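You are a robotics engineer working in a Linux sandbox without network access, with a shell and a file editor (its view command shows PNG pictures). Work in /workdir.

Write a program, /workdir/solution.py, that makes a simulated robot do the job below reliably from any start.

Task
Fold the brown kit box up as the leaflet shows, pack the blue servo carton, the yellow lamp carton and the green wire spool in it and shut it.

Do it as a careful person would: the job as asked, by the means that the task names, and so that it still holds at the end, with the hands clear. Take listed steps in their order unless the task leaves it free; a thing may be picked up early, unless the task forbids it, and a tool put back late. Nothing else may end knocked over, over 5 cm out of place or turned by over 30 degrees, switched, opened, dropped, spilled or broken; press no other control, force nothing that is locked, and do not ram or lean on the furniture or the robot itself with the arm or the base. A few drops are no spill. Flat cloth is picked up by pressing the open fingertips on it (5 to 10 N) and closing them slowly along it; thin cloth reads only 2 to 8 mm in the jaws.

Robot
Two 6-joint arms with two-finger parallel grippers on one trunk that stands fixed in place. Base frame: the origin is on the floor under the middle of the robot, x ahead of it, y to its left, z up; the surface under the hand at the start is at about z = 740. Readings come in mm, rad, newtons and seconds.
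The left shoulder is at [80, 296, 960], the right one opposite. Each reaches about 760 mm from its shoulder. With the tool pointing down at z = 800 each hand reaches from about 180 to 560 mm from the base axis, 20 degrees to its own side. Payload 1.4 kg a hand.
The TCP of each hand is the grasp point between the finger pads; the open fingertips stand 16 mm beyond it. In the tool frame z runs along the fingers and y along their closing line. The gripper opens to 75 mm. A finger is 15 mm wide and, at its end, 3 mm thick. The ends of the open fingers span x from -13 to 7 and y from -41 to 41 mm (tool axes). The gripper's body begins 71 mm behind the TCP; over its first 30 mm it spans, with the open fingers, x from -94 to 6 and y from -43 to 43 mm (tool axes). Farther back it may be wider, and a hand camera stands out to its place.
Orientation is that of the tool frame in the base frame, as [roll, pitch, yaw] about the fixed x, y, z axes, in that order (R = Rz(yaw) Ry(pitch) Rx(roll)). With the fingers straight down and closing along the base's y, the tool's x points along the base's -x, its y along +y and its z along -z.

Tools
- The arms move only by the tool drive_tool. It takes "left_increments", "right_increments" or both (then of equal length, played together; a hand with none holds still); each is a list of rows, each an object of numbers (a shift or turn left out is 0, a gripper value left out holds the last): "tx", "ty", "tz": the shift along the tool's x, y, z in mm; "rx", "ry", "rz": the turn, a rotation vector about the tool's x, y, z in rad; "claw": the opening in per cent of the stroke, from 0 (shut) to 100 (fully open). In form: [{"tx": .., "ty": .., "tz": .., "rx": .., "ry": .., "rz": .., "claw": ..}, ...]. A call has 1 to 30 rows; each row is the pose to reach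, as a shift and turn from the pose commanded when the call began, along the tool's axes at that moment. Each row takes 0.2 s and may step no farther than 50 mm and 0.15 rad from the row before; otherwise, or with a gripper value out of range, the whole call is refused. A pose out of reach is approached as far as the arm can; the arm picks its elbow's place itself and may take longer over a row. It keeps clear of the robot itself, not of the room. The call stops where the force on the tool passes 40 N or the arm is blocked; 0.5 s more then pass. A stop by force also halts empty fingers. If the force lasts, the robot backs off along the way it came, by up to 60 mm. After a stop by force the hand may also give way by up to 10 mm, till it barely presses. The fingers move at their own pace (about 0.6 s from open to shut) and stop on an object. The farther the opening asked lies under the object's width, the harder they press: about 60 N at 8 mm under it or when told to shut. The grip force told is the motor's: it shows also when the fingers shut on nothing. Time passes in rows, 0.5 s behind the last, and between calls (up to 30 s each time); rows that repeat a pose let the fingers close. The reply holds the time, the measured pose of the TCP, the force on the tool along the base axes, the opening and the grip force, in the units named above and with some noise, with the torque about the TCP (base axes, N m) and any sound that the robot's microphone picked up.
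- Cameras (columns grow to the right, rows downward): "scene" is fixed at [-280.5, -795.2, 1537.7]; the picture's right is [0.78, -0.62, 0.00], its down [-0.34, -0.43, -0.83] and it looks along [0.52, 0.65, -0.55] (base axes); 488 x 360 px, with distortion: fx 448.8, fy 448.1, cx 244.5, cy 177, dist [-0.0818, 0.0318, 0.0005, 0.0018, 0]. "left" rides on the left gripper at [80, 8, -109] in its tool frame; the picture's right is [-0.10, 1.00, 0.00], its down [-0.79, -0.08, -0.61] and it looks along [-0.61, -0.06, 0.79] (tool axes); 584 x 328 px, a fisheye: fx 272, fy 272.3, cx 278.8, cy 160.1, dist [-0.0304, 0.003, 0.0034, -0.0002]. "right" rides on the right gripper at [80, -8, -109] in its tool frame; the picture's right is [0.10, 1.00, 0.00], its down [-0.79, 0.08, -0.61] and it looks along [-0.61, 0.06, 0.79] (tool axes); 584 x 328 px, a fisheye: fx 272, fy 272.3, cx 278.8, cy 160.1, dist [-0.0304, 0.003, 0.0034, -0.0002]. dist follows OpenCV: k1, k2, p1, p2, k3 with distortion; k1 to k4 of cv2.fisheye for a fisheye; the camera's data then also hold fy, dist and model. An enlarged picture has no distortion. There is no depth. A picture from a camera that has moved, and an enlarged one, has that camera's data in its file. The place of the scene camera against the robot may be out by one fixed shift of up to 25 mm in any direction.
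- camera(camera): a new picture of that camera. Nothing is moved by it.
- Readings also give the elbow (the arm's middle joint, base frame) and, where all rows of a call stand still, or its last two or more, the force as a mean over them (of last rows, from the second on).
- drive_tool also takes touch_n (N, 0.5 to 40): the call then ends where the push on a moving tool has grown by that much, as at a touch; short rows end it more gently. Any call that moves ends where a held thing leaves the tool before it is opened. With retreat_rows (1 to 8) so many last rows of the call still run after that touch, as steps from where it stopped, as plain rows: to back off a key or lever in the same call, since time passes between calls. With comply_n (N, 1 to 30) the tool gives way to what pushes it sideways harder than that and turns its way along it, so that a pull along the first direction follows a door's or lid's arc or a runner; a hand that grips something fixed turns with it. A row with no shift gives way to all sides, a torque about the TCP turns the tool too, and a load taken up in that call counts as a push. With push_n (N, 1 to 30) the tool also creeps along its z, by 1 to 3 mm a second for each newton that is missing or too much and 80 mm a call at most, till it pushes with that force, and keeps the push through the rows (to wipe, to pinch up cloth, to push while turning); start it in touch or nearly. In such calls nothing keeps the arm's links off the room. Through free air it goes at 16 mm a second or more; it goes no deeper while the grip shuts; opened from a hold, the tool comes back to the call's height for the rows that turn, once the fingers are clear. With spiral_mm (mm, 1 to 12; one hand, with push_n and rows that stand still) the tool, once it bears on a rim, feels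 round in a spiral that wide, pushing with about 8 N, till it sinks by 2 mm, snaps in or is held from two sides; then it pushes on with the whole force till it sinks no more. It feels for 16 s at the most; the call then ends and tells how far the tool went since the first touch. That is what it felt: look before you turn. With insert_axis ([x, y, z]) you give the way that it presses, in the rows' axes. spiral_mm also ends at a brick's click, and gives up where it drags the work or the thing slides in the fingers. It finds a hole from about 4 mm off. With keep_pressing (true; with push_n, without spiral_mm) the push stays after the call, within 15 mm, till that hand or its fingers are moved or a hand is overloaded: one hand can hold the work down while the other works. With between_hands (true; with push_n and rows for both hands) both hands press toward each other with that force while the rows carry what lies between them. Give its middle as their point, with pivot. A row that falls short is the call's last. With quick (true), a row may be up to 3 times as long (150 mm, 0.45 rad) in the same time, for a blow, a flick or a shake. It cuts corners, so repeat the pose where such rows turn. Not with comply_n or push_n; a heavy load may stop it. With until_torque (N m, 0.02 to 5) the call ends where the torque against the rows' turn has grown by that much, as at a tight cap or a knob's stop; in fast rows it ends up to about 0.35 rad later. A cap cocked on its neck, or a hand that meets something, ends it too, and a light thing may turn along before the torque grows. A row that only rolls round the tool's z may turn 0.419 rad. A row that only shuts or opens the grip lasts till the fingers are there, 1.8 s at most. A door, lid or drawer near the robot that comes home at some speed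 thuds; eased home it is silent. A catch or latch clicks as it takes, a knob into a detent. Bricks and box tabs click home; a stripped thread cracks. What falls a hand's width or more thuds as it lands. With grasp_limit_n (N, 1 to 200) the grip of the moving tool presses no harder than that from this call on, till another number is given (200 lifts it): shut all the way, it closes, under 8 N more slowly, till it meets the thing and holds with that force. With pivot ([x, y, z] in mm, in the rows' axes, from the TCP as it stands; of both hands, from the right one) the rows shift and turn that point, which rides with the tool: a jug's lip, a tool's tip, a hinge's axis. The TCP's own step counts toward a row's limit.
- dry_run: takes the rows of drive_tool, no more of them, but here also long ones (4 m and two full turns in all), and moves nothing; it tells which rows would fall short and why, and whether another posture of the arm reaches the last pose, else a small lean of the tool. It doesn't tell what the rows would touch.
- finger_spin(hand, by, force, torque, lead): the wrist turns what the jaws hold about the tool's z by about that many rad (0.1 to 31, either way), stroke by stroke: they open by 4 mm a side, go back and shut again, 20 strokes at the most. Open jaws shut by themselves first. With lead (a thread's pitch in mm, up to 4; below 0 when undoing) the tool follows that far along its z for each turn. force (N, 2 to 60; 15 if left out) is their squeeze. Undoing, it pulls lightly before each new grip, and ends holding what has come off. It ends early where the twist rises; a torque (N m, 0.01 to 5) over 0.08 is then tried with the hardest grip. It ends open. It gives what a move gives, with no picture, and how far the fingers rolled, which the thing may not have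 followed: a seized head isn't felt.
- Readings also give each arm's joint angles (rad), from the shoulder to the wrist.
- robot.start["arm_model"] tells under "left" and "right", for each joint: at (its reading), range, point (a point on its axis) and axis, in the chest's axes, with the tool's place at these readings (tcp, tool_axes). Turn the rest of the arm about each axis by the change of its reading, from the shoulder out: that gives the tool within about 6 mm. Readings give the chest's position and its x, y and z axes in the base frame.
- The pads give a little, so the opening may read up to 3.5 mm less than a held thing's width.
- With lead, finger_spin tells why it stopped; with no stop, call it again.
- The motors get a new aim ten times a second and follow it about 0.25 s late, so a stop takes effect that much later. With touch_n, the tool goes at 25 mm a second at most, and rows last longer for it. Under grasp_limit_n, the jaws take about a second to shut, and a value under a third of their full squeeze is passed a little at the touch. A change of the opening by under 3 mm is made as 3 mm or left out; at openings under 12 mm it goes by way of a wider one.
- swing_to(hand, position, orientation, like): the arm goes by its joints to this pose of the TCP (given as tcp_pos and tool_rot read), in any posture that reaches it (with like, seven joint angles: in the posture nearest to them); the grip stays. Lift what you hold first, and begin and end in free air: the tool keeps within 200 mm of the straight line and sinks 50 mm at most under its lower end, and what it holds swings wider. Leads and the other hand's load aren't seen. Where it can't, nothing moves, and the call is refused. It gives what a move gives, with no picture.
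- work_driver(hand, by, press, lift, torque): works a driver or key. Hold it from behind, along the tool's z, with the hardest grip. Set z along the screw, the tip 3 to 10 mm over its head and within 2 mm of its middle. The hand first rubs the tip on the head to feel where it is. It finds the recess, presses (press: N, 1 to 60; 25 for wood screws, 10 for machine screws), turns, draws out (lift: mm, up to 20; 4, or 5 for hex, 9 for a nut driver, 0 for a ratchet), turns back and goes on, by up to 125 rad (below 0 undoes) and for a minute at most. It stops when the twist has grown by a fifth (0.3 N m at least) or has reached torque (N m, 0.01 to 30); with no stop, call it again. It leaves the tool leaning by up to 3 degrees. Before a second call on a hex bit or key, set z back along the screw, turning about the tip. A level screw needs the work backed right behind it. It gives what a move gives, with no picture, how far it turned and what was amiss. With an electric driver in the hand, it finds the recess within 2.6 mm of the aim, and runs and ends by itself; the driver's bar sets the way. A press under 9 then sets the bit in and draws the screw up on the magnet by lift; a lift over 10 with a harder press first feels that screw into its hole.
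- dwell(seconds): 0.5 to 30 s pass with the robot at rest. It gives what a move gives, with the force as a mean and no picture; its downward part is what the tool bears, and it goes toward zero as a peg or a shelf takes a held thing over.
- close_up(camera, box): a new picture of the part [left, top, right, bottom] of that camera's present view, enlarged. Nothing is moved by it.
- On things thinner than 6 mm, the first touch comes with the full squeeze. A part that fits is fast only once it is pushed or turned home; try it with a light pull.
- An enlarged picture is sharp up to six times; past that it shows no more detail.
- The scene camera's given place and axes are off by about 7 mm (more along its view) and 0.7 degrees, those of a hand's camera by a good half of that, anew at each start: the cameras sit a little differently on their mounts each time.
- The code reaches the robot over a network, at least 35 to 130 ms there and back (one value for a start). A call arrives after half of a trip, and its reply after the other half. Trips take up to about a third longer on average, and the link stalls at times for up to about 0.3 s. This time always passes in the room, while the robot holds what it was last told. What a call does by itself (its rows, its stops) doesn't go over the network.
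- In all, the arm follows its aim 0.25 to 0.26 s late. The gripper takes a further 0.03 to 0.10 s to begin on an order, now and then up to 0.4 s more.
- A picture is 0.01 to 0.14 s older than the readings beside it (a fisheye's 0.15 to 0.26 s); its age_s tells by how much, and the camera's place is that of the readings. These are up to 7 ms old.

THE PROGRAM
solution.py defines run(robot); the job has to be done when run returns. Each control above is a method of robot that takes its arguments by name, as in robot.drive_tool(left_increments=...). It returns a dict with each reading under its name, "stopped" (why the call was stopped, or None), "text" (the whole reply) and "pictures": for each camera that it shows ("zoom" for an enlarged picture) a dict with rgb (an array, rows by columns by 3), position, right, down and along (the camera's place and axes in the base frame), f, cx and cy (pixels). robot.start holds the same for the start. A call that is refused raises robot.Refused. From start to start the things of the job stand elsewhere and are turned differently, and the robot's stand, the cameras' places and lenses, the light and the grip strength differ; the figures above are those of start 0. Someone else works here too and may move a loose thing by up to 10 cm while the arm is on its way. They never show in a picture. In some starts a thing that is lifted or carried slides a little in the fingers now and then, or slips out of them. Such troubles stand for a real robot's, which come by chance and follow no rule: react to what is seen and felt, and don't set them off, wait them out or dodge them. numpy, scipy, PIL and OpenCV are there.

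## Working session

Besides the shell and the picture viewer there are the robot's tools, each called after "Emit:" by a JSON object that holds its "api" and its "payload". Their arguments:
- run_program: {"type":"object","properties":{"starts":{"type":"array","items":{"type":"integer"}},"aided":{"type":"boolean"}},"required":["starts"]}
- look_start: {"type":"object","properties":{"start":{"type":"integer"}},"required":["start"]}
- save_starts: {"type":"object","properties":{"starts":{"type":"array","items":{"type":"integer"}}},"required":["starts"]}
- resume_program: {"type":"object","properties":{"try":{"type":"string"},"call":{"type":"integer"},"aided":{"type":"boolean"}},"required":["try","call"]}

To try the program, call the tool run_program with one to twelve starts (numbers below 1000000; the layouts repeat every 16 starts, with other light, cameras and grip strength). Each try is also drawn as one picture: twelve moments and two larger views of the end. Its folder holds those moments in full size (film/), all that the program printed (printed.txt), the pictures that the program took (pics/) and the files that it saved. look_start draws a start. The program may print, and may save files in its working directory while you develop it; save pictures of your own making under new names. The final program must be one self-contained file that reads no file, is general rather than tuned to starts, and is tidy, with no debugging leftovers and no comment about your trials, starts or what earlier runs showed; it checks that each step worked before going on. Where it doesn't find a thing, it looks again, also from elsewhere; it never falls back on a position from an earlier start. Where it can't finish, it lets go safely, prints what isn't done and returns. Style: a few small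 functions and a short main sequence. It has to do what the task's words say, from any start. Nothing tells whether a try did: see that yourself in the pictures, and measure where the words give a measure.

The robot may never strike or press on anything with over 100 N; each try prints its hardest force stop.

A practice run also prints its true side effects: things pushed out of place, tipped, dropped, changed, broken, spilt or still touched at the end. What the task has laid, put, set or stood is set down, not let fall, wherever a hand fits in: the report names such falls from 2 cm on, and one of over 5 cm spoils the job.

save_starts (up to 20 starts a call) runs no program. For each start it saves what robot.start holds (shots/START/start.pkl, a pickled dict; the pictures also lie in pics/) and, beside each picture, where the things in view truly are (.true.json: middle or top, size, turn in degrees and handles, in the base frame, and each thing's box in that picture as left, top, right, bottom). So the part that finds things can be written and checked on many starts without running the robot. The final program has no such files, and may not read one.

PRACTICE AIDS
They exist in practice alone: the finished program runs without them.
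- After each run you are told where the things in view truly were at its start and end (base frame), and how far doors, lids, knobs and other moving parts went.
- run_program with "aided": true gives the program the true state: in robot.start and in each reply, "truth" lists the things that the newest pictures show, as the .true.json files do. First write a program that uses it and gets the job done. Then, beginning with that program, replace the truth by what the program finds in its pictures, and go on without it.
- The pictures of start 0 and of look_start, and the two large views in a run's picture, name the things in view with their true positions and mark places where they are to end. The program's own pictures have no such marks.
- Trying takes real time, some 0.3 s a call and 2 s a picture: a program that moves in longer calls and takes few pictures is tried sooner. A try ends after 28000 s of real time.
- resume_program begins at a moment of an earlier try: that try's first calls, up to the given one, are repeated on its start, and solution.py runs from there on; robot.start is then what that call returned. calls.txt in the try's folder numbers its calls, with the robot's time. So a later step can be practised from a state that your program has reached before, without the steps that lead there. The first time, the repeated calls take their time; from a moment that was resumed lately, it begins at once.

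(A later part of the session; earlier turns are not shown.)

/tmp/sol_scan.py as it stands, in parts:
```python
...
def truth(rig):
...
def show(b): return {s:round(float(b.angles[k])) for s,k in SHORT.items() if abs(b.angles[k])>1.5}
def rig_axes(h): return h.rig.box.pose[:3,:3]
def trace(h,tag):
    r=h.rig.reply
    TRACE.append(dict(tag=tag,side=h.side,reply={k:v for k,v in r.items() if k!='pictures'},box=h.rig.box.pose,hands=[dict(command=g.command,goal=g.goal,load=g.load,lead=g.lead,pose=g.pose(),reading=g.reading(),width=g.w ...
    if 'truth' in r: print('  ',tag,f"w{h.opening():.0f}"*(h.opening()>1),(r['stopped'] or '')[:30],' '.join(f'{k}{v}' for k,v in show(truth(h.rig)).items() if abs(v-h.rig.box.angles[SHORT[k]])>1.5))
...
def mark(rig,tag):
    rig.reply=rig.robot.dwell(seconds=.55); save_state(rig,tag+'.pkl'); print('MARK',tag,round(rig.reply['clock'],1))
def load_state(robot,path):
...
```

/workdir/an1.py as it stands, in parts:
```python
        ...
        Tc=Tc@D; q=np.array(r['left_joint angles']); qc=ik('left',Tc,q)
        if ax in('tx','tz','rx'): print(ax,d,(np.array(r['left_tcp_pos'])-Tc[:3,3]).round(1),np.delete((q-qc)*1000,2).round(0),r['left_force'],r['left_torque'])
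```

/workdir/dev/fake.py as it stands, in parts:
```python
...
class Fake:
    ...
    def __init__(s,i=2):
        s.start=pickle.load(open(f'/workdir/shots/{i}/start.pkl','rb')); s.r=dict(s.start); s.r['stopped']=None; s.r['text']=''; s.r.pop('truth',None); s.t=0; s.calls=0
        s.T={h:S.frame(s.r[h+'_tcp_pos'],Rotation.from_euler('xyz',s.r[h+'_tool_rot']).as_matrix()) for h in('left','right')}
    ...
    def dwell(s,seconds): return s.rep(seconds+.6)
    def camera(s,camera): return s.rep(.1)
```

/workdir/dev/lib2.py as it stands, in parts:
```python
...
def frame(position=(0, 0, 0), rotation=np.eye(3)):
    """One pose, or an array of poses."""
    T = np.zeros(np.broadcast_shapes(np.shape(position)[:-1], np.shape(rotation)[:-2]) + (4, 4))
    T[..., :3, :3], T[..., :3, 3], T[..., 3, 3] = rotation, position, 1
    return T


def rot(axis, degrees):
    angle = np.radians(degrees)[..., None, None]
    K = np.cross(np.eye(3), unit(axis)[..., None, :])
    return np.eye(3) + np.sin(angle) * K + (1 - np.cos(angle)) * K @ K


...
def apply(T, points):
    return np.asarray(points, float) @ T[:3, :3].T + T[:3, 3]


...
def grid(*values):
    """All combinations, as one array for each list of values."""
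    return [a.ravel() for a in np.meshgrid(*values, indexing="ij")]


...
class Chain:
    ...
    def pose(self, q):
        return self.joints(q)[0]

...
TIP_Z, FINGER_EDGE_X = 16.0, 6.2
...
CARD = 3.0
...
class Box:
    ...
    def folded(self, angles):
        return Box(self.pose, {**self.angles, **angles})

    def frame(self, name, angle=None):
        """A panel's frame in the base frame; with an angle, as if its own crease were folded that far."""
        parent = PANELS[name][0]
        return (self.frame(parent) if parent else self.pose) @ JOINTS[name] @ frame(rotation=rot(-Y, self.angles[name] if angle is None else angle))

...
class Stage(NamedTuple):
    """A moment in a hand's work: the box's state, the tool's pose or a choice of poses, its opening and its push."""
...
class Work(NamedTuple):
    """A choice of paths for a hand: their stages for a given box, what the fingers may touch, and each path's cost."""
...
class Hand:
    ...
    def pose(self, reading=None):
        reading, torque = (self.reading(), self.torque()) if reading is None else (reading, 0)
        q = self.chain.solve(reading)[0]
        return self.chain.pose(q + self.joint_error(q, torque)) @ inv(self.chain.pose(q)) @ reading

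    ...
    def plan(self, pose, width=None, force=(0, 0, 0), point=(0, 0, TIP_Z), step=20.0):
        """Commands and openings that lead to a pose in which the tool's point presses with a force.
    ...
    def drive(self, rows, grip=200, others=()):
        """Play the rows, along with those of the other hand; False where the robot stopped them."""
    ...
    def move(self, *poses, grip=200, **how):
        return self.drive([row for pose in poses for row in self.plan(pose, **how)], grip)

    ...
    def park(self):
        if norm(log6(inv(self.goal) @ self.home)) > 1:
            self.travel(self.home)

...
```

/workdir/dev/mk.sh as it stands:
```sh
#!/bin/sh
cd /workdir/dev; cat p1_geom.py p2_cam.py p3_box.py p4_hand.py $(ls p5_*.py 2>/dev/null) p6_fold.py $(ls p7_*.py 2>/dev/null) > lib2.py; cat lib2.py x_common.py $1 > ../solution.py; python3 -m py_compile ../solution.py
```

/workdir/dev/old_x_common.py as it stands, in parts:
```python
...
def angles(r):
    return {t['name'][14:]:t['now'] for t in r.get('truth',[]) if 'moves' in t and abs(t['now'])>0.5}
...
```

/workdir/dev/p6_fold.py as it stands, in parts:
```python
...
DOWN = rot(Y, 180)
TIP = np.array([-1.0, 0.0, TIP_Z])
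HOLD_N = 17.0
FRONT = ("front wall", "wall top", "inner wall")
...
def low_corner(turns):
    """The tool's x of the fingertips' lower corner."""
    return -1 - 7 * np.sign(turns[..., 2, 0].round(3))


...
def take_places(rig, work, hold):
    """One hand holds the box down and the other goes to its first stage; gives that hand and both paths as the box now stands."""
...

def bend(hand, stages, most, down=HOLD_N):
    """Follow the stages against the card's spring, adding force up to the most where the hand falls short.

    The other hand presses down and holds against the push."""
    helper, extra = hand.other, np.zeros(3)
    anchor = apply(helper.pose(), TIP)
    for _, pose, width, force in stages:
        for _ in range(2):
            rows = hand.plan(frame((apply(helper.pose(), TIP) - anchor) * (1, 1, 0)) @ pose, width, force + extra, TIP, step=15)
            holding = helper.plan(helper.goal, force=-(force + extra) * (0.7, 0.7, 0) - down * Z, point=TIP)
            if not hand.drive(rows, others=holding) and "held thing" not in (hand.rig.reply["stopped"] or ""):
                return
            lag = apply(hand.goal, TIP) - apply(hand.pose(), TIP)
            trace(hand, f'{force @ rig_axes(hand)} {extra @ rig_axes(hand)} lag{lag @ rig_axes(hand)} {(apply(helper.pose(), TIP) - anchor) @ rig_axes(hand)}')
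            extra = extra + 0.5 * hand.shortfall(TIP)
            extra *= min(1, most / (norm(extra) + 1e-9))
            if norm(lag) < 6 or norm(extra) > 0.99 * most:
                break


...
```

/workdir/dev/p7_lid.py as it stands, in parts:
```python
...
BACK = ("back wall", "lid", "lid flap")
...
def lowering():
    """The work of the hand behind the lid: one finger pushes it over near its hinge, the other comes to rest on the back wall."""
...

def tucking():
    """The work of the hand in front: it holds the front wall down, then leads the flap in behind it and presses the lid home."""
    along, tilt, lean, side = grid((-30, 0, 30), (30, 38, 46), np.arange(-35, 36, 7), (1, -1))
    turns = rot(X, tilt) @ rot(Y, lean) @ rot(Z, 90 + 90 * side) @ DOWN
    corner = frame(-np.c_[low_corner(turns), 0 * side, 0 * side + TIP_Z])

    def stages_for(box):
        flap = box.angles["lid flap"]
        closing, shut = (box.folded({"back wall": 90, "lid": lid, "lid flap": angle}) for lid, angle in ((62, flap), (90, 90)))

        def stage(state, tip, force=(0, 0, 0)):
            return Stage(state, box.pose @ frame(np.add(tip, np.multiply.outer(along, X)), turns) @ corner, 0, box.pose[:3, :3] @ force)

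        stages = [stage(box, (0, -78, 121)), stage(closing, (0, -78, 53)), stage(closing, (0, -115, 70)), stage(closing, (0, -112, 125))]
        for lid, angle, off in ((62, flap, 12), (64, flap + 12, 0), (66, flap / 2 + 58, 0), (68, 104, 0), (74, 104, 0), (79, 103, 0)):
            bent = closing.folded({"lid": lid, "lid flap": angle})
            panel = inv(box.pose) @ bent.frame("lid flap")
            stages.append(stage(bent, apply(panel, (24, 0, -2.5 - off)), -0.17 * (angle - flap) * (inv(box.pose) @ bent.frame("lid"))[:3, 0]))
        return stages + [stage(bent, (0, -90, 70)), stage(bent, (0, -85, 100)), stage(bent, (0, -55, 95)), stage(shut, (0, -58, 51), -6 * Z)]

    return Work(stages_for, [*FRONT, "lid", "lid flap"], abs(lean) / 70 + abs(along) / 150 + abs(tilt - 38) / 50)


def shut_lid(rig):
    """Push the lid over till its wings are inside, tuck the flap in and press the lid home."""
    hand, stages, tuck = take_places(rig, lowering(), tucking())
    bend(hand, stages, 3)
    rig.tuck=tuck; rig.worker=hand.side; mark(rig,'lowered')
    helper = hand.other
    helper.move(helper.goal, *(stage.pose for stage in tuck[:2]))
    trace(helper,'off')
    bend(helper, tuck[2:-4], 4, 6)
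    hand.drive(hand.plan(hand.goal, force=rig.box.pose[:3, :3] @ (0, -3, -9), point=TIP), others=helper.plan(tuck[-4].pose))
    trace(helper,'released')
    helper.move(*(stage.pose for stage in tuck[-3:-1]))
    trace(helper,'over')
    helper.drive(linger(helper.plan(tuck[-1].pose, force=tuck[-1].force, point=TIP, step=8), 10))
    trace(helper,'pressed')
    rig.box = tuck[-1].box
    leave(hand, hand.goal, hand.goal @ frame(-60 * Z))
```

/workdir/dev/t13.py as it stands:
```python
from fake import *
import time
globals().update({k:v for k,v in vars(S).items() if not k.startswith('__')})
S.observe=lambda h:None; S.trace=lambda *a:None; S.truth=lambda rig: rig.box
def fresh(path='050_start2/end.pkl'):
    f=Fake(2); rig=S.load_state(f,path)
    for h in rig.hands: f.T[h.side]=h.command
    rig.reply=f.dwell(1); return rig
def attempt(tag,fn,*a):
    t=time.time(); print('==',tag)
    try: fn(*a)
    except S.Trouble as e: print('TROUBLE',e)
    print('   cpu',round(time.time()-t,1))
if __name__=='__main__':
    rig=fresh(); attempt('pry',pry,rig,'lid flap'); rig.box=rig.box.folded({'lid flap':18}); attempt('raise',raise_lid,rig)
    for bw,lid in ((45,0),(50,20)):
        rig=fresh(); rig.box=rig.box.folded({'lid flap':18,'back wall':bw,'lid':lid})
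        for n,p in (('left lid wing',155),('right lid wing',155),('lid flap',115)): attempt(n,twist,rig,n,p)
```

View /workdir/runs/054_start2/film.png

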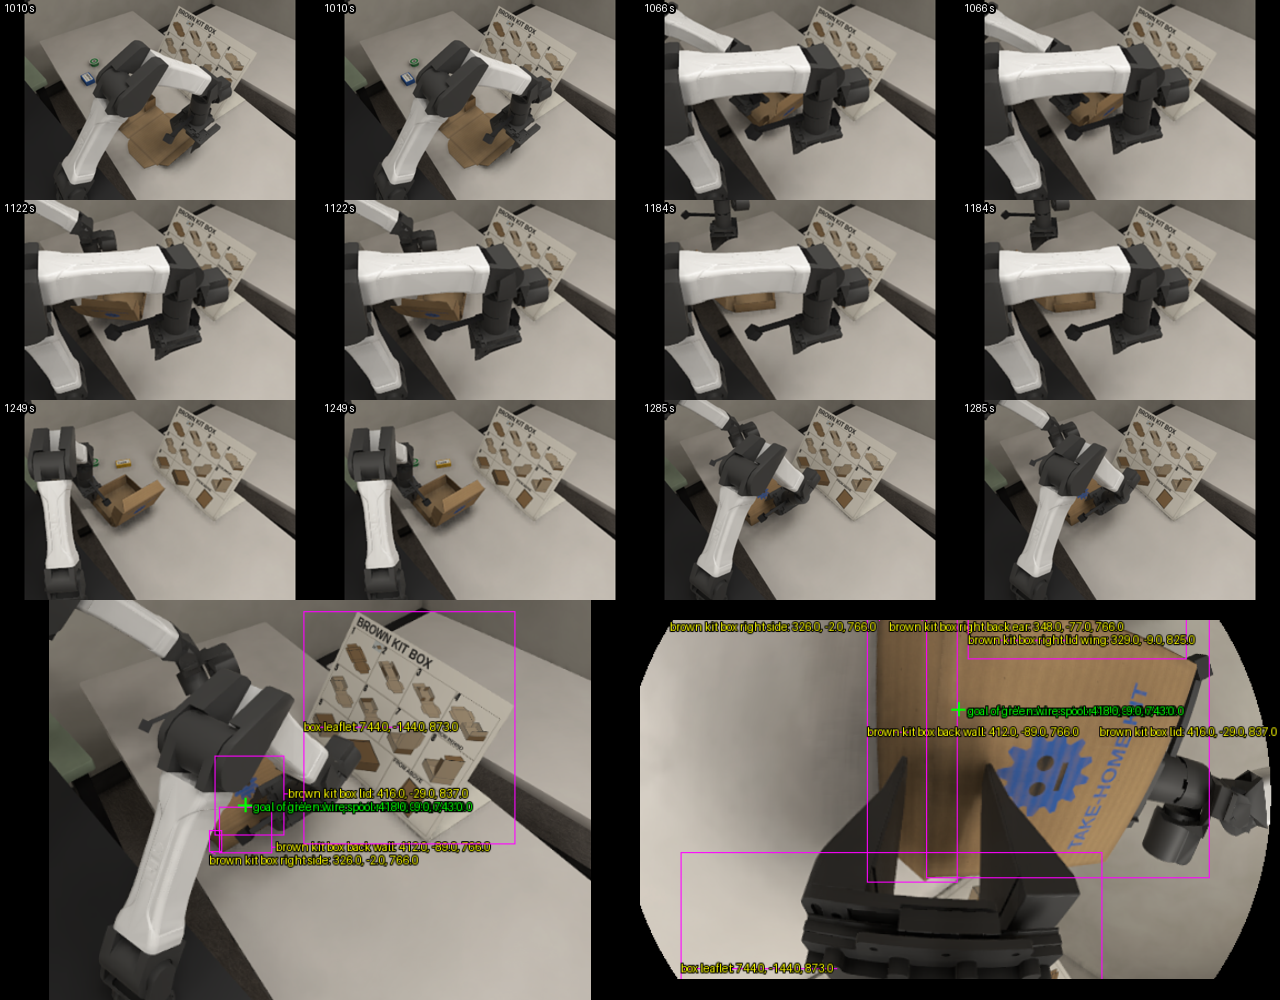

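```bash
cd /workdir/dev; python3 - <<'EOF'
s=open('p7_lid.py').read()
i=s.index('def tucking')
s=s[:i]+'''def tucking():
    """The work of the hand in front: it holds the front wall down, then its fingers straddle the flap's crease and lead the flap in."""
    along, lean, side = grid((-30, 0, 30), np.arange(-35, 36, 5), (1, -1))

    def stages_for(box):
        flap = box.angles["lid flap"]

        def stage(state, tip, tilt, width, force=(0, 0, 0)):
            turns = rot(X, tilt) @ rot(Y, lean) @ rot(Z, 90 + 90 * side) @ DOWN
            tips = np.c_[low_corner(turns), -side * (width / 2 + 1), 0 * side + TIP_Z]
            return Stage(state, box.pose @ frame(np.add(tip, np.multiply.outer(along, X)), turns) @ frame(-tips), width, box.pose[:3, :3] @ force)

        def straddle(lid, angle, loose=0, tilt=None, down=1):
            bent = box.folded(dict(zip(BACK, (90, lid, angle))))
            panels = [inv(box.pose) @ bent.frame(name) for name in BACK[1:]]
            top, front = apply(panels[0], (131, 0, -CARD / 2)), apply(panels[1], (24, 0, -CARD / 2))
            _, y, z = top - front
            force = -0.15 * (angle - flap) * panels[0][:3, 0] * (tilt is None) - down * Z
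            return stage(bent, top, np.degrees(np.arctan2(z, y)) if tilt is None else tilt, np.hypot(y, z) + loose, force)

        closing = box.folded({"back wall": 90, "lid": 50})
        return [stage(box, (0, -78, 121), 30, 0), stage(closing, (0, -78, 53), 30, 0), stage(closing, (0, -110, 75), 30, 0),
                stage(closing, (0, -100, 170), 15, 10), stage(closing, (0, -10, 175), 5, 46), straddle(52, flap, 4, 5, 0), straddle(62, flap, 2, 5),
                straddle(65, flap + 14), straddle(67, flap / 2 + 60), straddle(69, 105), straddle(74, 105), straddle(79, 104),
                straddle(81, 98, 8, 15, 3), straddle(86, 94, 12, 5, 5), straddle(90, 90, 12, 0, 10)]

    return Work(stages_for, [*FRONT, "lid", "lid flap"], abs(lean) / 70 + abs(along) / 150)


def shut_lid(rig):
    """Push the lid over till its wings are inside, tuck the flap in and press the lid home."""
    hand, stages, tuck = take_places(rig, lowering(), tucking())
    bend(hand, stages, 3)
    rig.tuck=[((s.box.pose,s.box.angles),*s[1:]) for s in tuck]; rig.worker=hand.side; mark(rig,'lowered')
    finish(rig, hand, tuck)


def finish(rig, hand, tuck):
    helper = hand.other
    helper.drive(helper.plan(helper.goal) + [row for stage in tuck[:3] for row in helper.plan(stage.pose, stage.width)])
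    trace(helper,f'off {(apply(hand.pose(),TIP)-apply(hand.goal,TIP)) @ rig_axes(hand)}')
    bend(helper, tuck[3:], 4, rig.box.pose[:3, :3] @ (0, -2, -5), 1)
    rig.reply = rig.robot.dwell(seconds=3)
    trace(helper,'pressed')
    rig.box = tuck[-1].box
    hand.move(hand.goal, hand.goal @ frame(-60 * Z))
    trace(helper,'rear off')
    helper.move(helper.goal, frame(70 * Z) @ helper.goal)
    observe(helper); print(show(rig.box))
'''
open('p7_lid.py','w').write(s)
s=open('p6_fold.py').read()
s=s.replace("def bend(hand, stages, most, down=HOLD_N):","def bend(hand, stages, most, hold=-HOLD_N * Z, share=0.7):")
s=s.replace("force=-(force + extra) * (0.7, 0.7, 0) - down * Z, point=TIP)","force=hold - (force + extra) * (share, share, 0), point=TIP)")
open('p6_fold.py','w').write(s)
EOF
cat > x21.py <<'EOF'
def main(robot):
    rig=load_state(robot,'054_start2/back.pkl')
    shut_lid(rig)
    for h in rig.hands: h.park()
    rig.reply=robot.dwell(seconds=5); rig.reply=robot.camera(camera='scene'); print(show(truth(rig)))
    robot.close_up(camera='scene',box=[140,120,340,270])
EOF
./mk.sh x21.py; cat > t22.py <<'EOF'
from t13 import *
S.mark=lambda *a:None
rig=fresh('054_start2/back.pkl')
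for s in tucking().stages_for(rig.box):
    T=inv(rig.box.pose)@s.pose[44]; print(apply(T,(-1,0,16)),T[:3,2]*10,round(s.width),s.force@rig.box.pose[:3,:3])
attempt('shut',shut_lid,rig)
EOF
OMP_NUM_THREADS=1 python3 t22.py 2>&1 | cut -c1-200
```

```text
[ -0.  -78.9 120.5] [-0.   5.  -8.7] 0 [0. 0. 0.]
[ -0.  -78.9  52.5] [-0.   5.  -8.7] 0 [0. 0. 0.]
[  -0.  -110.9   74.5] [-0.   5.  -8.7] 0 [0. 0. 0.]
[  -0.  -105.8  168.4] [-0.   2.6 -9.7] 10 [0. 0. 0.]
[ -0.  -33.9 172.9] [ -0.    0.9 -10. ] 46 [0. 0. 0.]
[ -0.  -44.3 129.8] [ -0.    0.9 -10. ] 45 [0. 0. 0.]
[ -0.  -55.9 110.9] [ -0.    0.9 -10. ] 43 [ 0.  0. -1.]
[ -0.  -56.2 101.8] [-0.   2.4 -9.7] 38 [ 0.   1.9 -1.9]
[ -0.  -55.1  95. ] [-0.   4.2 -9.1] 35 [ 0.   4.1 -2.8]
[  0.  -53.5  89.1] [-0.   5.7 -8.2] 30 [ 0.   6.3 -3.4]
[ -0.  -56.4  77.2] [-0.   6.4 -7.7] 30 [ 0.   6.5 -2.9]
[ -0.  -58.5  65.1] [-0.   7.  -7.2] 31 [ 0.   6.4 -2.3]
[ -0.  -68.1  66.5] [-0.   2.6 -9.7] 40 [ 0.  0. -3.]
[ -0.  -72.7  58.6] [ -0.    0.9 -10. ] 45 [ 0.  0. -5.]
[ -0.  -73.8  51.5] [ -0.   0. -10.] 47 [  0.   0. -10.]
== shut
team 0.79
hold left [  61.  -121.4  -13.3] [-0.07, 0.29, -0.95]
work right [[1.0, -0.0, 0.0], [-0.0, -0.85, -0.53], [1.0, 162.09, 62.09]]
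{'fw': 89, 'wt': 88, 'iw': 91, 'bw': 90, 'l': 90, 'lf': 90, 'rs': 89, 'rfe': 90, 'rbe': 100, 'rlw': 86, 'ls': 89, 'lfe': 90, 'lbe': 90, 'llw': 86}
   cpu 1.8
```

Emit:
{"api": "resume_program", "payload": {"try": "054_start2", "call": 690, "aided": true}}

```text
start 2: the program ran to its end; ended at 1323 s after 40 calls; force stops 0; side effects: none; picture: runs/055_start2/film.png
truly, at the start (base frame, mm): brown kit box middle [414.0, -106.0, 741.0], turned -162.0 degrees; blue servo carton middle [397.0, 198.0, 751.0], turned -97.0 degrees; brown kit box inside top [414.0, -108.0, 743.0], turned -162.0 degrees; yellow lamp carton middle [583.0, 174.0, 750.0], turned 151.0 degrees; green wire spool middle [484.0, 276.0, 751.0], turned 77.0 degrees; brown kit box right front ear middle [271.0, -38.0, 741.0], turned to -0.0 degrees (shut 90.0, open 0.0); brown kit box right side middle [303.0, -141.0, 741.0], turned to 0.0 degrees (shut 90.0, open 0.0); brown kit box front wall middle [382.0, -5.0, 741.0], turned to -0.0 degrees (shut 90.0, open 0.0); brown kit box wall top middle [374.0, 21.0, 741.0], turned to -0.0 degrees (shut 90.0, open 0.0); brown kit box inner wall middle [366.0, 47.0, 741.0], turned to 0.0 degrees (shut 90.0, open 0.0); brown kit box right back ear middle [335.0, -241.0, 741.0], turned to 0.0 degrees (shut 90.0, open 0.0); brown kit box back wall middle [446.0, -207.0, 741.0], turned to -0.0 degrees (shut 90.0, open 0.0); brown kit box left front ear middle [492.0, 31.0, 741.0], turned to -0.0 degrees (shut 90.0, open 0.0); brown kit box left side middle [524.0, -71.0, 741.0], turned to 0.0 degrees (shut 90.0, open 0.0); brown kit box right lid wing middle [376.0, -338.0, 741.0], turned to 0.0 degrees (shut 90.0, open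 0.0); brown kit box left back ear middle [556.0, -172.0, 741.0], turned to 0.0 degrees (shut 90.0, open 0.0)
truly, at the end (base frame, mm): brown kit box middle [417.0, -9.0, 741.0], turned 175.0 degrees; blue servo carton middle [403.0, 210.0, 751.0], turned -94.0 degrees; brown kit box inside top [416.0, -11.0, 743.0], turned 175.0 degrees; yellow lamp carton middle [583.0, 174.0, 750.0], turned 151.0 degrees; green wire spool middle [484.0, 276.0, 751.0], turned 77.0 degrees; brown kit box right back ear middle [346.0, -82.0, 766.0], turned to 89.7 degrees (shut 90.0, open 0.0); brown kit box back wall middle [410.0, -91.0, 766.0], turned to 87.6 degrees (shut 90.0, open 0.0); brown kit box right front ear middle [361.0, 74.0, 766.0], turned to 89.6 degrees (shut 90.0, open 0.0); brown kit box wall top middle [423.0, 69.0, 790.0], turned to 87.7 degrees (shut 90.0, open 0.0); brown kit box front wall middle [424.0, 73.0, 766.0], turned to 89.4 degrees (shut 90.0, open 0.0)
truly, parts that move: brown kit box right front ear turns from 90 (shut) to 0 (open) degrees: -0 at the start, -0 to 89.6 on the way, 89.6 at the end; brown kit box right side turns from 90 (shut) to 0 (open) degrees: 0 at the start, 0 to 89.7 on the way, 89.7 at the end; brown kit box front wall turns from 90 (shut) to 0 (open) degrees: -0 at the start, -0 to 90.5 on the way, 89.4 at the end; brown kit box wall top turns from 90 (shut) to 0 (open) degrees: -0 at the start, -0 to 88 on the way, 87.7 at the end; brown kit box inner wall turns from 90 (shut) to 0 (open) degrees: 0 at the start, 0 to 91.4 on the way, 91.4 at the end; brown kit box right back ear turns from 90 (shut) to 0 (open) degrees: 0 at the start, 0 to 99.6 on the way, 89.7 at the end; brown kit box back wall turns from 90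 (shut) to 0 (open) degrees: -0 at the start, -0 to 90.6 on the way, 87.6 at the end; brown kit box left front ear turns from 90 (shut) to 0 (open) degrees: -0 at the start, -0 to 89.6 on the way, 89.6 at the end
team 0.79
hold left [ -0.8 -77.7  51.4] [-0.26, 0.48, -0.84]
work right [[1.0, -0.0, 0.0], [-0.0, -0.85, -0.53], [1.0, 162.09, 62.09]]
   [0. 0. 0.] [0. 0. 0.] lag[-0.5  0.2  0.3] [ 0.4 -0.  -0.2] w10  
   [-0.  -1.5 -0.2] [-0.   0.1  0.1] lag[-2.8  1.3 -1. ] [ 0.9  1.6 -0.1] w20  bw67 l26
   [-0.  -2.7 -2.2] [-0.3  0.2 -0. ] lag[-1.6  1.6  1.2] [ 0.8  2.6 -0.4] w36  bw90 l36
   [-0.  -3.  -3.3] [-0.3  0.8  0.4] lag[-1.4  1.  -0.2] [ 0.8  2.6 -0.3] w39  bw90 l41
   [-0.  -3.1 -3.9] [-0.4  1.   0.4] lag[-1.4  1.3 -0.1] [ 0.6  2.6 -0.3] w39  bw90 l46
   [-0.  -2.6 -4.9] [-0.5  1.3  0.6] lag[-1.2 -0.3 -2. ] [ 0.7  2.5 -0.5] w39  bw90 l50
MARK lowered 1281.3
   off [1.4 0.  2.1] w46  bw90 l51
   [0. 0. 0.] [0. 0. 0.] lag[0.1 0.5 0.6] [ 0.3 -1.3 -1.5] w46  bw91 l55
   [ 0.  0. -1.] [0.  0.  0.1] lag[-0.2  0.2  0.2] [-1.  1. -5.] w43  bw90 l61
   [ 0.   1.9 -1.9] [0.  0.  0.1] lag[-3.5 -0.1  4. ] [-1.  -0.7 -6.4] w40  bw90 l66 lf74
   [ 0.   4.1 -2.8] [-0.  -0.2  0.7] lag[-3.8 -2.4  3.9] [ 0.5 -3.8 -6. ] w34  bw90 l69 lf89
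   [ 0.   6.3 -3.4] [-0.  -0.7  1.5] lag[-2.3 -5.4  0.3] [ 0.5 -5.7 -5.7] w30  bw90 l70 lf102
   [ 0.   6.5 -2.9] [ 0.1 -1.7  2. ] lag[-2.3 -7.5 -4.3] [ 0.5 -5.6 -6.1] w30  bw90 l73 lf101 rlw88
   [ 0.   6.5 -2.9] [-0.  -2.5  1.9] lag[-2.5 -6.  -3.3] [ 0.3 -4.9 -7.5] w30  bw89 l75 lf95 rlw88
   [ 0.   6.4 -2.3] [-0.2 -3.2  1.8] lag[-1.7 -5.7 -4.8] [ 0.2 -3.7 -8.4] w30  bw88 l79 lf93 rlw88
   [ 0.  0. -3.] [-0.3 -3.7  1.5] lag[-3.6 24.7  9.9] [ -0.6   5.4 -13.2] w40  bw87 l88 lf90 rbe89 rlw88 llw88
   [ 0.  0. -3.] [-0.3 -1.7  1.8] lag[-6.3 26.1 11.7] [  0.6   4.8 -13.1] w40  bw87 l88 lf90 rbe89 rlw88 llw88
   [ 0.  0. -5.] [-0.4  0.4  2.2] lag[-4.7 18.2  9.5] [  1.3   4.1 -12.9] w46  bw87 l91 lf88 rbe89 rlw88 llw88
   [ 0.  0. -5.] [-0.2  1.5  3.3] lag[-5.6 -0.7  9. ] [  3.3  -0.2 -12.1] w46  bw87 l94 lf86 rbe90 rlw88 llw88
   [  0.   0. -10.] [-0.1  0.9  3.9] lag[-6.3 -4.7  8.1] [  3.4   1.7 -15.5] w46  bw88 l94 lf85 rbe90 rlw88 llw88
   pressed w46  bw88 l95 lf85 rbe90 rlw88 llw88
   rear off w46  bw88 l95 lf85 rbe90 rlw88 llw88
{'fw': 89, 'wt': 88, 'iw': 91, 'bw': 88, 'l': 95, 'lf': 85, 'rs': 90, 'rfe': 90, 'rbe': 90, 'rlw': 88, 'ls': 89, 'lfe': 90, 'lbe': 90, 'llw': 88}
{'fw': 89, 'wt': 88, 'iw': 91, 'bw': 88, 'l': 95, 'lf': 85, 'rs': 90, 'rfe': 90, 'rbe': 90, 'rlw': 88, 'ls': 89, 'lfe': 90, 'lbe': 90, 'llw': 88}
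MARK end 1322.7
```

View /workdir/runs/055_start2/film.png

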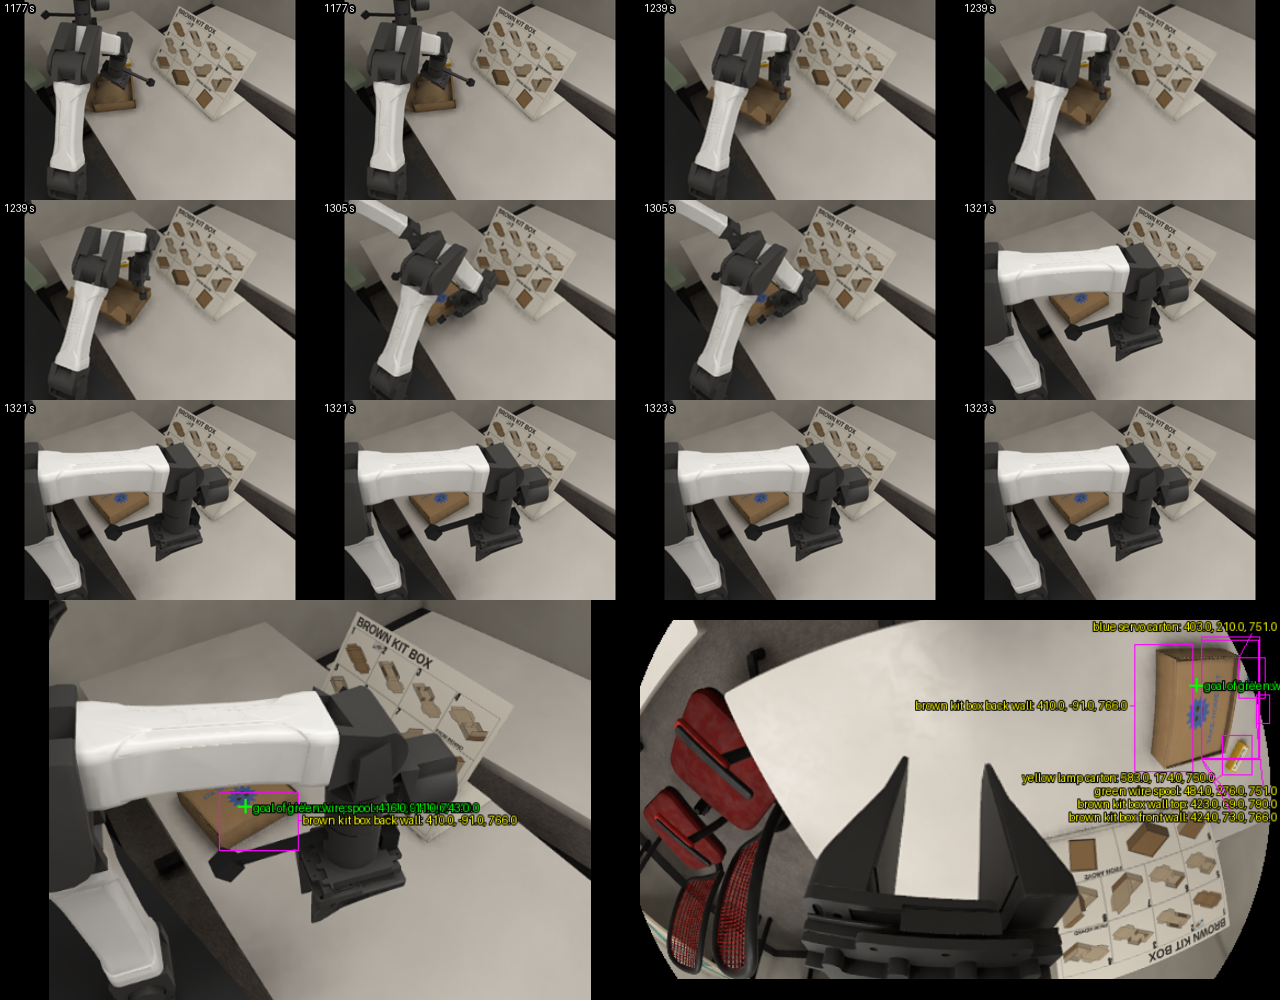

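```bash
cd /workdir; ls runs/055_start2/pics | tail -8; grep SAYS runs/055_start2/printed.txt; cat runs/055_start2/calls.txt | tail -42 | head -45 | tr '\n' ';'
```

```text
769_right.json
769_right.png
797_left.json
797_left.png
801_scene.json
801_scene.png
802_zoom.json
802_zoom.png
689 1252.2 s camera;690 1253.4 s dwell;691 1254.5 s dwell;692 1262.4 s drive_tool;693 1265.5 s drive_tool;694 1268.1 s drive_tool;695 1271.0 s drive_tool;696 1272.1 s dwell;697 1272.2 s camera;698 1273.0 s drive_tool;699 1274.3 s drive_tool;700 1275.8 s drive_tool;701 1277.0 s drive_tool;702 1278.4 s drive_tool;703 1279.2 s drive_tool;704 1280.1 s drive_tool;705 1281.3 s dwell;706 1285.3 s drive_tool;707 1286.5 s drive_tool;708 1287.7 s drive_tool;709 1288.7 s drive_tool;710 1290.3 s drive_tool;711 1291.5 s drive_tool;712 1292.6 s drive_tool;713 1293.4 s drive_tool;714 1294.5 s drive_tool;715 1296.3 s drive_tool;716 1297.3 s drive_tool;717 1298.7 s drive_tool;718 1300.0 s drive_tool;719 1301.1 s drive_tool;720 1304.7 s dwell;721 1306.3 s drive_tool;722 1308.1 s drive_tool;723 1309.2 s dwell;724 1309.3 s camera;725 1312.8 s drive_tool;726 1315.7 s drive_tool;727 1321.3 s dwell;728 1321.4 s camera;729 1321.5 s close_up;730 1322.7 s dwell;
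```

```bash
cd /workdir
for r in 053 054 055; do ls -l --time-style=full-iso runs/${r}_start2/{solution.py,printed.txt,film.png,log.pkl} | awk '{print $7,$9}'; done; python3 - <<'EOF'
import pickle,glob
for f in sorted(glob.glob('/workdir/runs/0[2-5]*/log.pkl')):
    try: L=pickle.load(open(f,'rb'))
    except Exception as e: print(f,'err'); continue
    n=sum(isinstance(e,dict) for e in L)
    if n: print(f.split('/')[3],n,end='; ')
print(L[0].keys(), L[0]['pic'].keys())
EOF
```

```text
00:00:00.000000000 runs/053_start2/film.png
18:48:59.437688493 runs/053_start2/log.pkl
18:49:00.514107880 runs/053_start2/printed.txt
18:45:24.495214569 runs/053_start2/solution.py
00:00:00.000000000 runs/054_start2/film.png
18:56:53.025688493 runs/054_start2/log.pkl
18:56:53.853688493 runs/054_start2/printed.txt
18:53:30.299914746 runs/054_start2/solution.py
00:00:00.000000000 runs/055_start2/film.png
19:02:31.766875938 runs/055_start2/log.pkl
19:02:32.282455947 runs/055_start2/printed.txt
19:00:52.745238225 runs/055_start2/solution.py
024_start2 16; 025_start2 10; 026_start2 12; 027_start2 18; 028_start2 12; 029_start2 10; 030_start2 8; 033_start2 24; 034_start2 16; 035_start2 2; 036_start2 2; 037_start2 2; 038_start2 2; 039_start2 1; 042_start2 4; 043_start2 14; 044_start2 4; 045_start2 24; 046_start2 12; 047_start2 2; 048_start2 1; 050_start2 2; 051_start2 12; 052_start2 10; 053_start2 10; 054_start2 7; 055_start2 2; dict_keys(['side', 'pic', 'pose', 'mount', 'true', 'prior', 'balls']) dict_keys(['position', 'right', 'down', 'along', 'f', 'cx', 'cy', 'fy', 'dist', 'model', 'age_s', 'rgb'])
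```

```bash
cd /workdir/dev; cat > logs.py <<'EOF'
import pickle,glob,numpy as np
def load(*runs):
    out=[]
    for r in runs:
        f=glob.glob(f'/workdir/runs/{r:03d}_*/log.pkl')[0]
        for k,e in enumerate(pickle.load(open(f,'rb'))):
            if isinstance(e,dict): e['id']=f'{r}.{k}'; out.append(e)
    return out
def sheet(ims,cols,path='/workdir/v/a.png',scale=1):
    import cv2
    h,w=ims[0].shape[:2]; ims=[cv2.resize(i,(int(w*scale),int(h*scale)),interpolation=cv2.INTER_AREA if scale<1 else cv2.INTER_CUBIC) for i in ims]
    ims+= [np.zeros_like(ims[0])]*(-len(ims)%cols)
    cv2.imwrite(path,np.vstack([np.hstack(ims[i:i+cols]) for i in range(0,len(ims),cols)])[...,::-1])
EOF
python3 - <<'EOF'
from logs import *
import cv2
L=load(45)[::2][:6]+load(46)[1::4]+load(50,52)[1::3]+load(53,54)[::3]
ims=[]
for e in L[:18]:
    im=e['pic']['rgb'].copy(); cv2.putText(im,e['id'],(5,20),0,.6,(255,255,0),2); ims.append(im)
sheet(ims,3,scale=.85)
EOF
```

```text
(no output)
```

View /workdir/v/a.png

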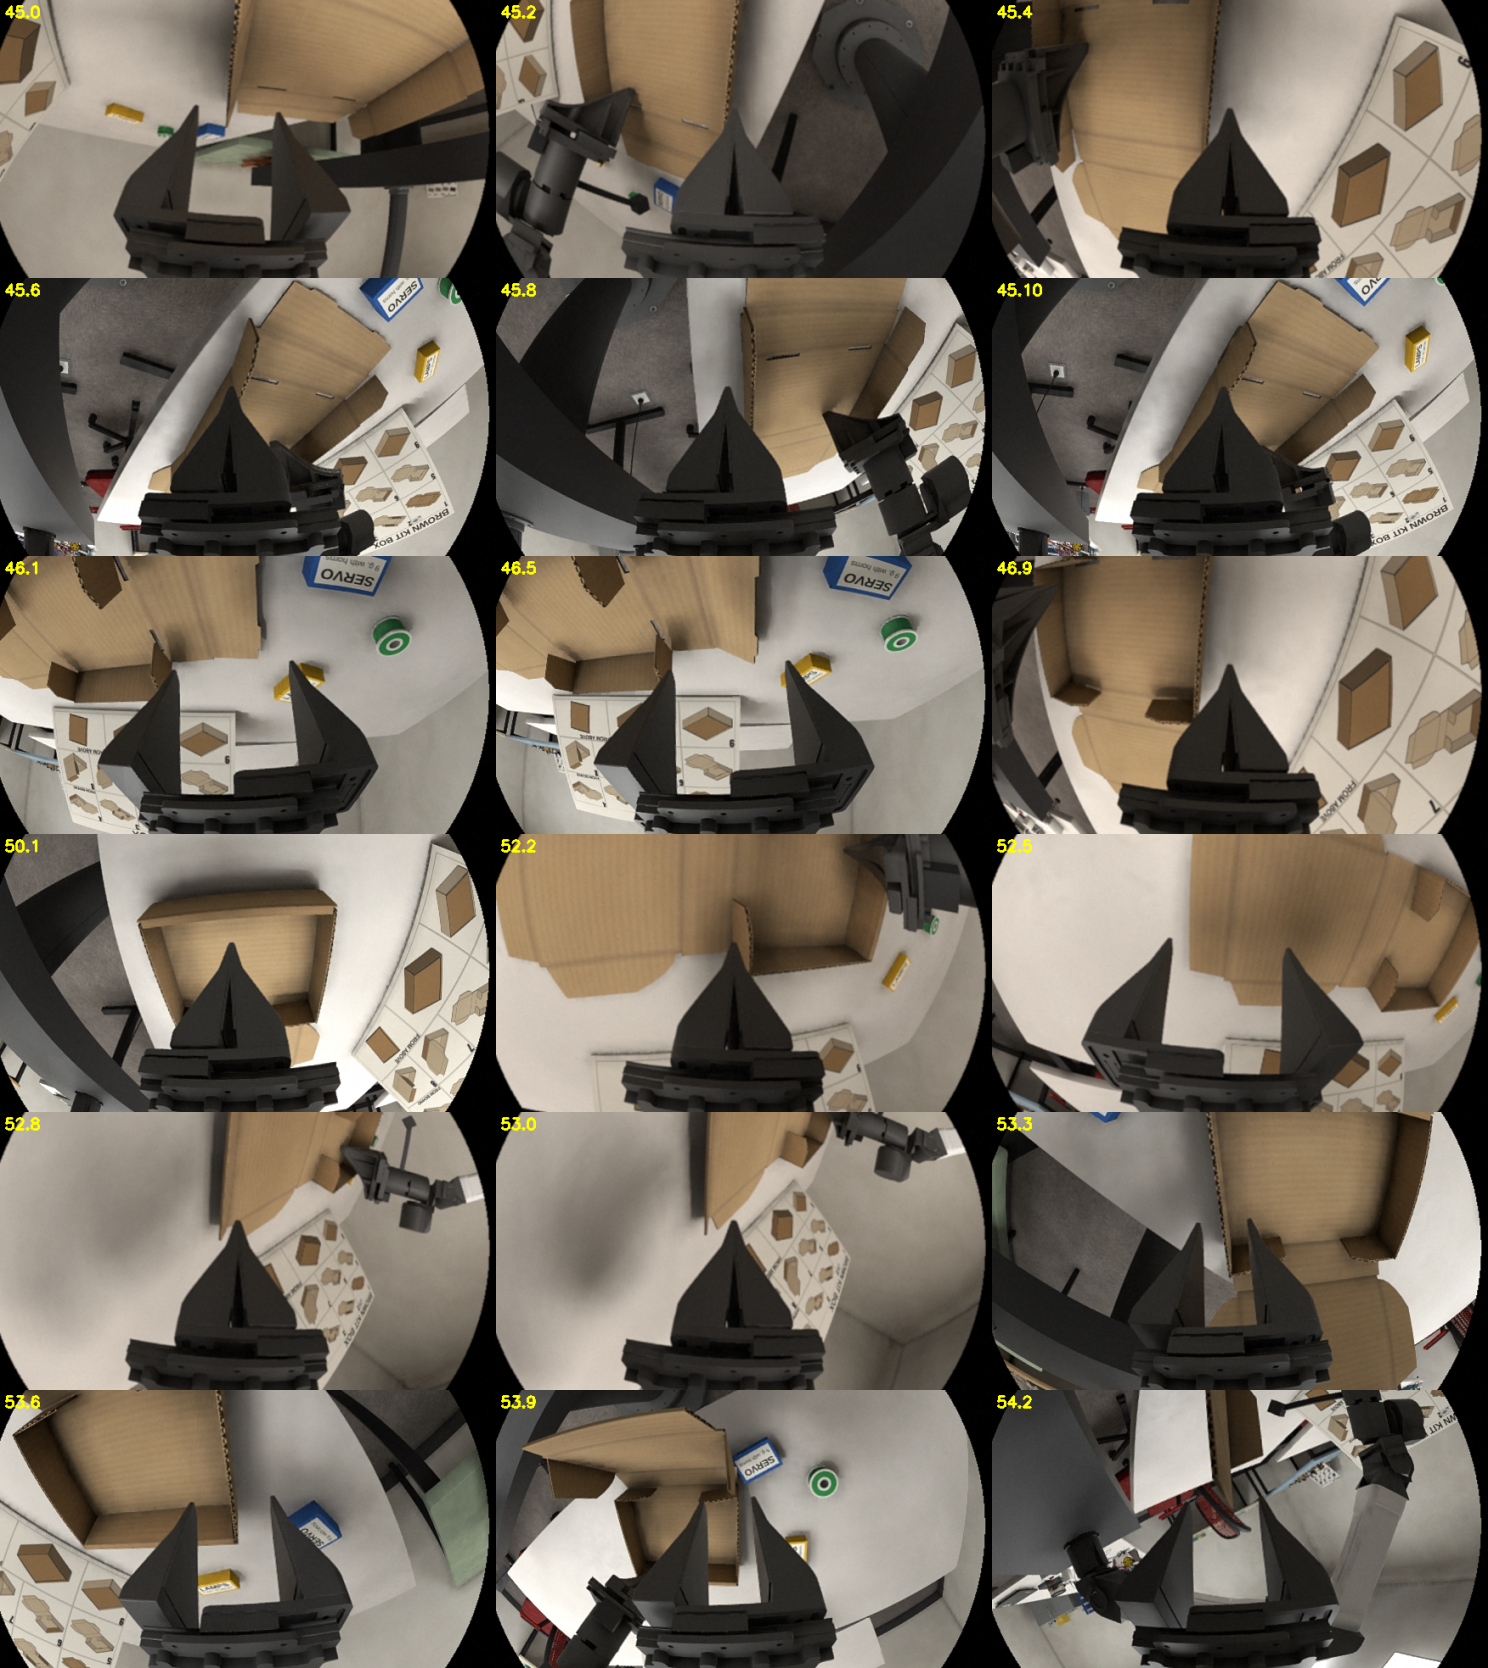

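```bash
cd /workdir/dev; python3 - <<'EOF'
from logs import *
import cv2
ims=[]
for i in range(16):
    s=pickle.load(open(f'/workdir/shots/{i}/start.pkl','rb')); im=s['pictures']['scene']['rgb'].copy(); cv2.putText(im,str(i),(5,20),0,.7,(255,255,0),2); ims.append(cv2.resize(im,(488,360)))
    p=s['pictures']; print(i,p['scene']['rgb'].shape,np.round(p['scene']['position']),round(p['scene']['f']),p['left']['rgb'].shape,round(p['left']['f']),s['left_tcp_pos'],s['right_tcp_pos'])
sheet(ims,4,scale=.9)
EOF
```

```text
0 (360, 488, 3) [-280. -795. 1538.] 449 (328, 584, 3) 272 [318.5, 232.0, 952.2] [271.6, -34.2, 951.6]
1 (360, 488, 3) [ 281.  588. 1656.] 449 (328, 584, 3) 272 [231.4, 495.3, 1006.1] [325.5, -76.6, 950.4]
2 (360, 488, 3) [  50. -615. 1511.] 449 (328, 584, 3) 272 [353.1, 230.9, 992.8] [266.5, -61.8, 992.3]
3 (360, 488, 3) [ 210.  526. 1663.] 449 (328, 584, 3) 272 [244.3, 483.3, 992.3] [326.0, -74.5, 950.1]
4 (360, 488, 3) [ 255.  196. 1688.] 390 (328, 584, 3) 272 [264.1, 73.9, 981.1] [338.6, -261.6, 951.3]
5 (360, 488, 3) [ -15. -632. 1448.] 421 (328, 584, 3) 272 [360.5, 162.0, 950.4] [311.1, -123.0, 951.1]
6 (360, 488, 3) [ 145.  783. 1034.] 449 (328, 584, 3) 272 [316.7, 235.0, 1025.1] [272.7, -14.4, 950.0]
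7 (360, 488, 3) [ 126. -674. 1364.] 352 (328, 584, 3) 272 [374.6, 280.8, 950.8] [316.3, -105.0, 950.6]
8 (360, 488, 3) [-359. -826. 1490.] 449 (328, 584, 3) 272 [328.3, 217.7, 951.7] [267.6, -54.5, 951.6]
9 (360, 488, 3) [  62.  727. 1928.] 439 (328, 584, 3) 272 [220.7, 507.9, 998.0] [269.7, -35.2, 950.2]
10 (360, 488, 3) [ 340.  573. 1508.] 373 (328, 584, 3) 272 [289.9, 164.7, 1020.3] [322.9, -86.7, 950.3]
11 (360, 488, 3) [ 131. -705. 1368.] 347 (328, 584, 3) 272 [348.4, 184.8, 950.7] [263.8, -67.6, 972.3]
12 (360, 488, 3) [ -30. -603. 1540.] 374 (328, 584, 3) 272 [311.1, 545.6, 952.6] [323.9, -77.4, 951.3]
13 (360, 488, 3) [ 649.  588. 1035.] 449 (328, 584, 3) 272 [271.6, 12.6, 979.6] [377.9, -296.4, 950.2]
14 (360, 488, 3) [-190. -511. 2186.] 449 (328, 584, 3) 272 [371.0, 355.5, 951.8] [270.7, -9.5, 950.3]
15 (360, 488, 3) [ 188. -550. 1429.] 331 (328, 584, 3) 272 [303.7, 253.3, 1005.2] [272.3, -6.7, 950.2]
```

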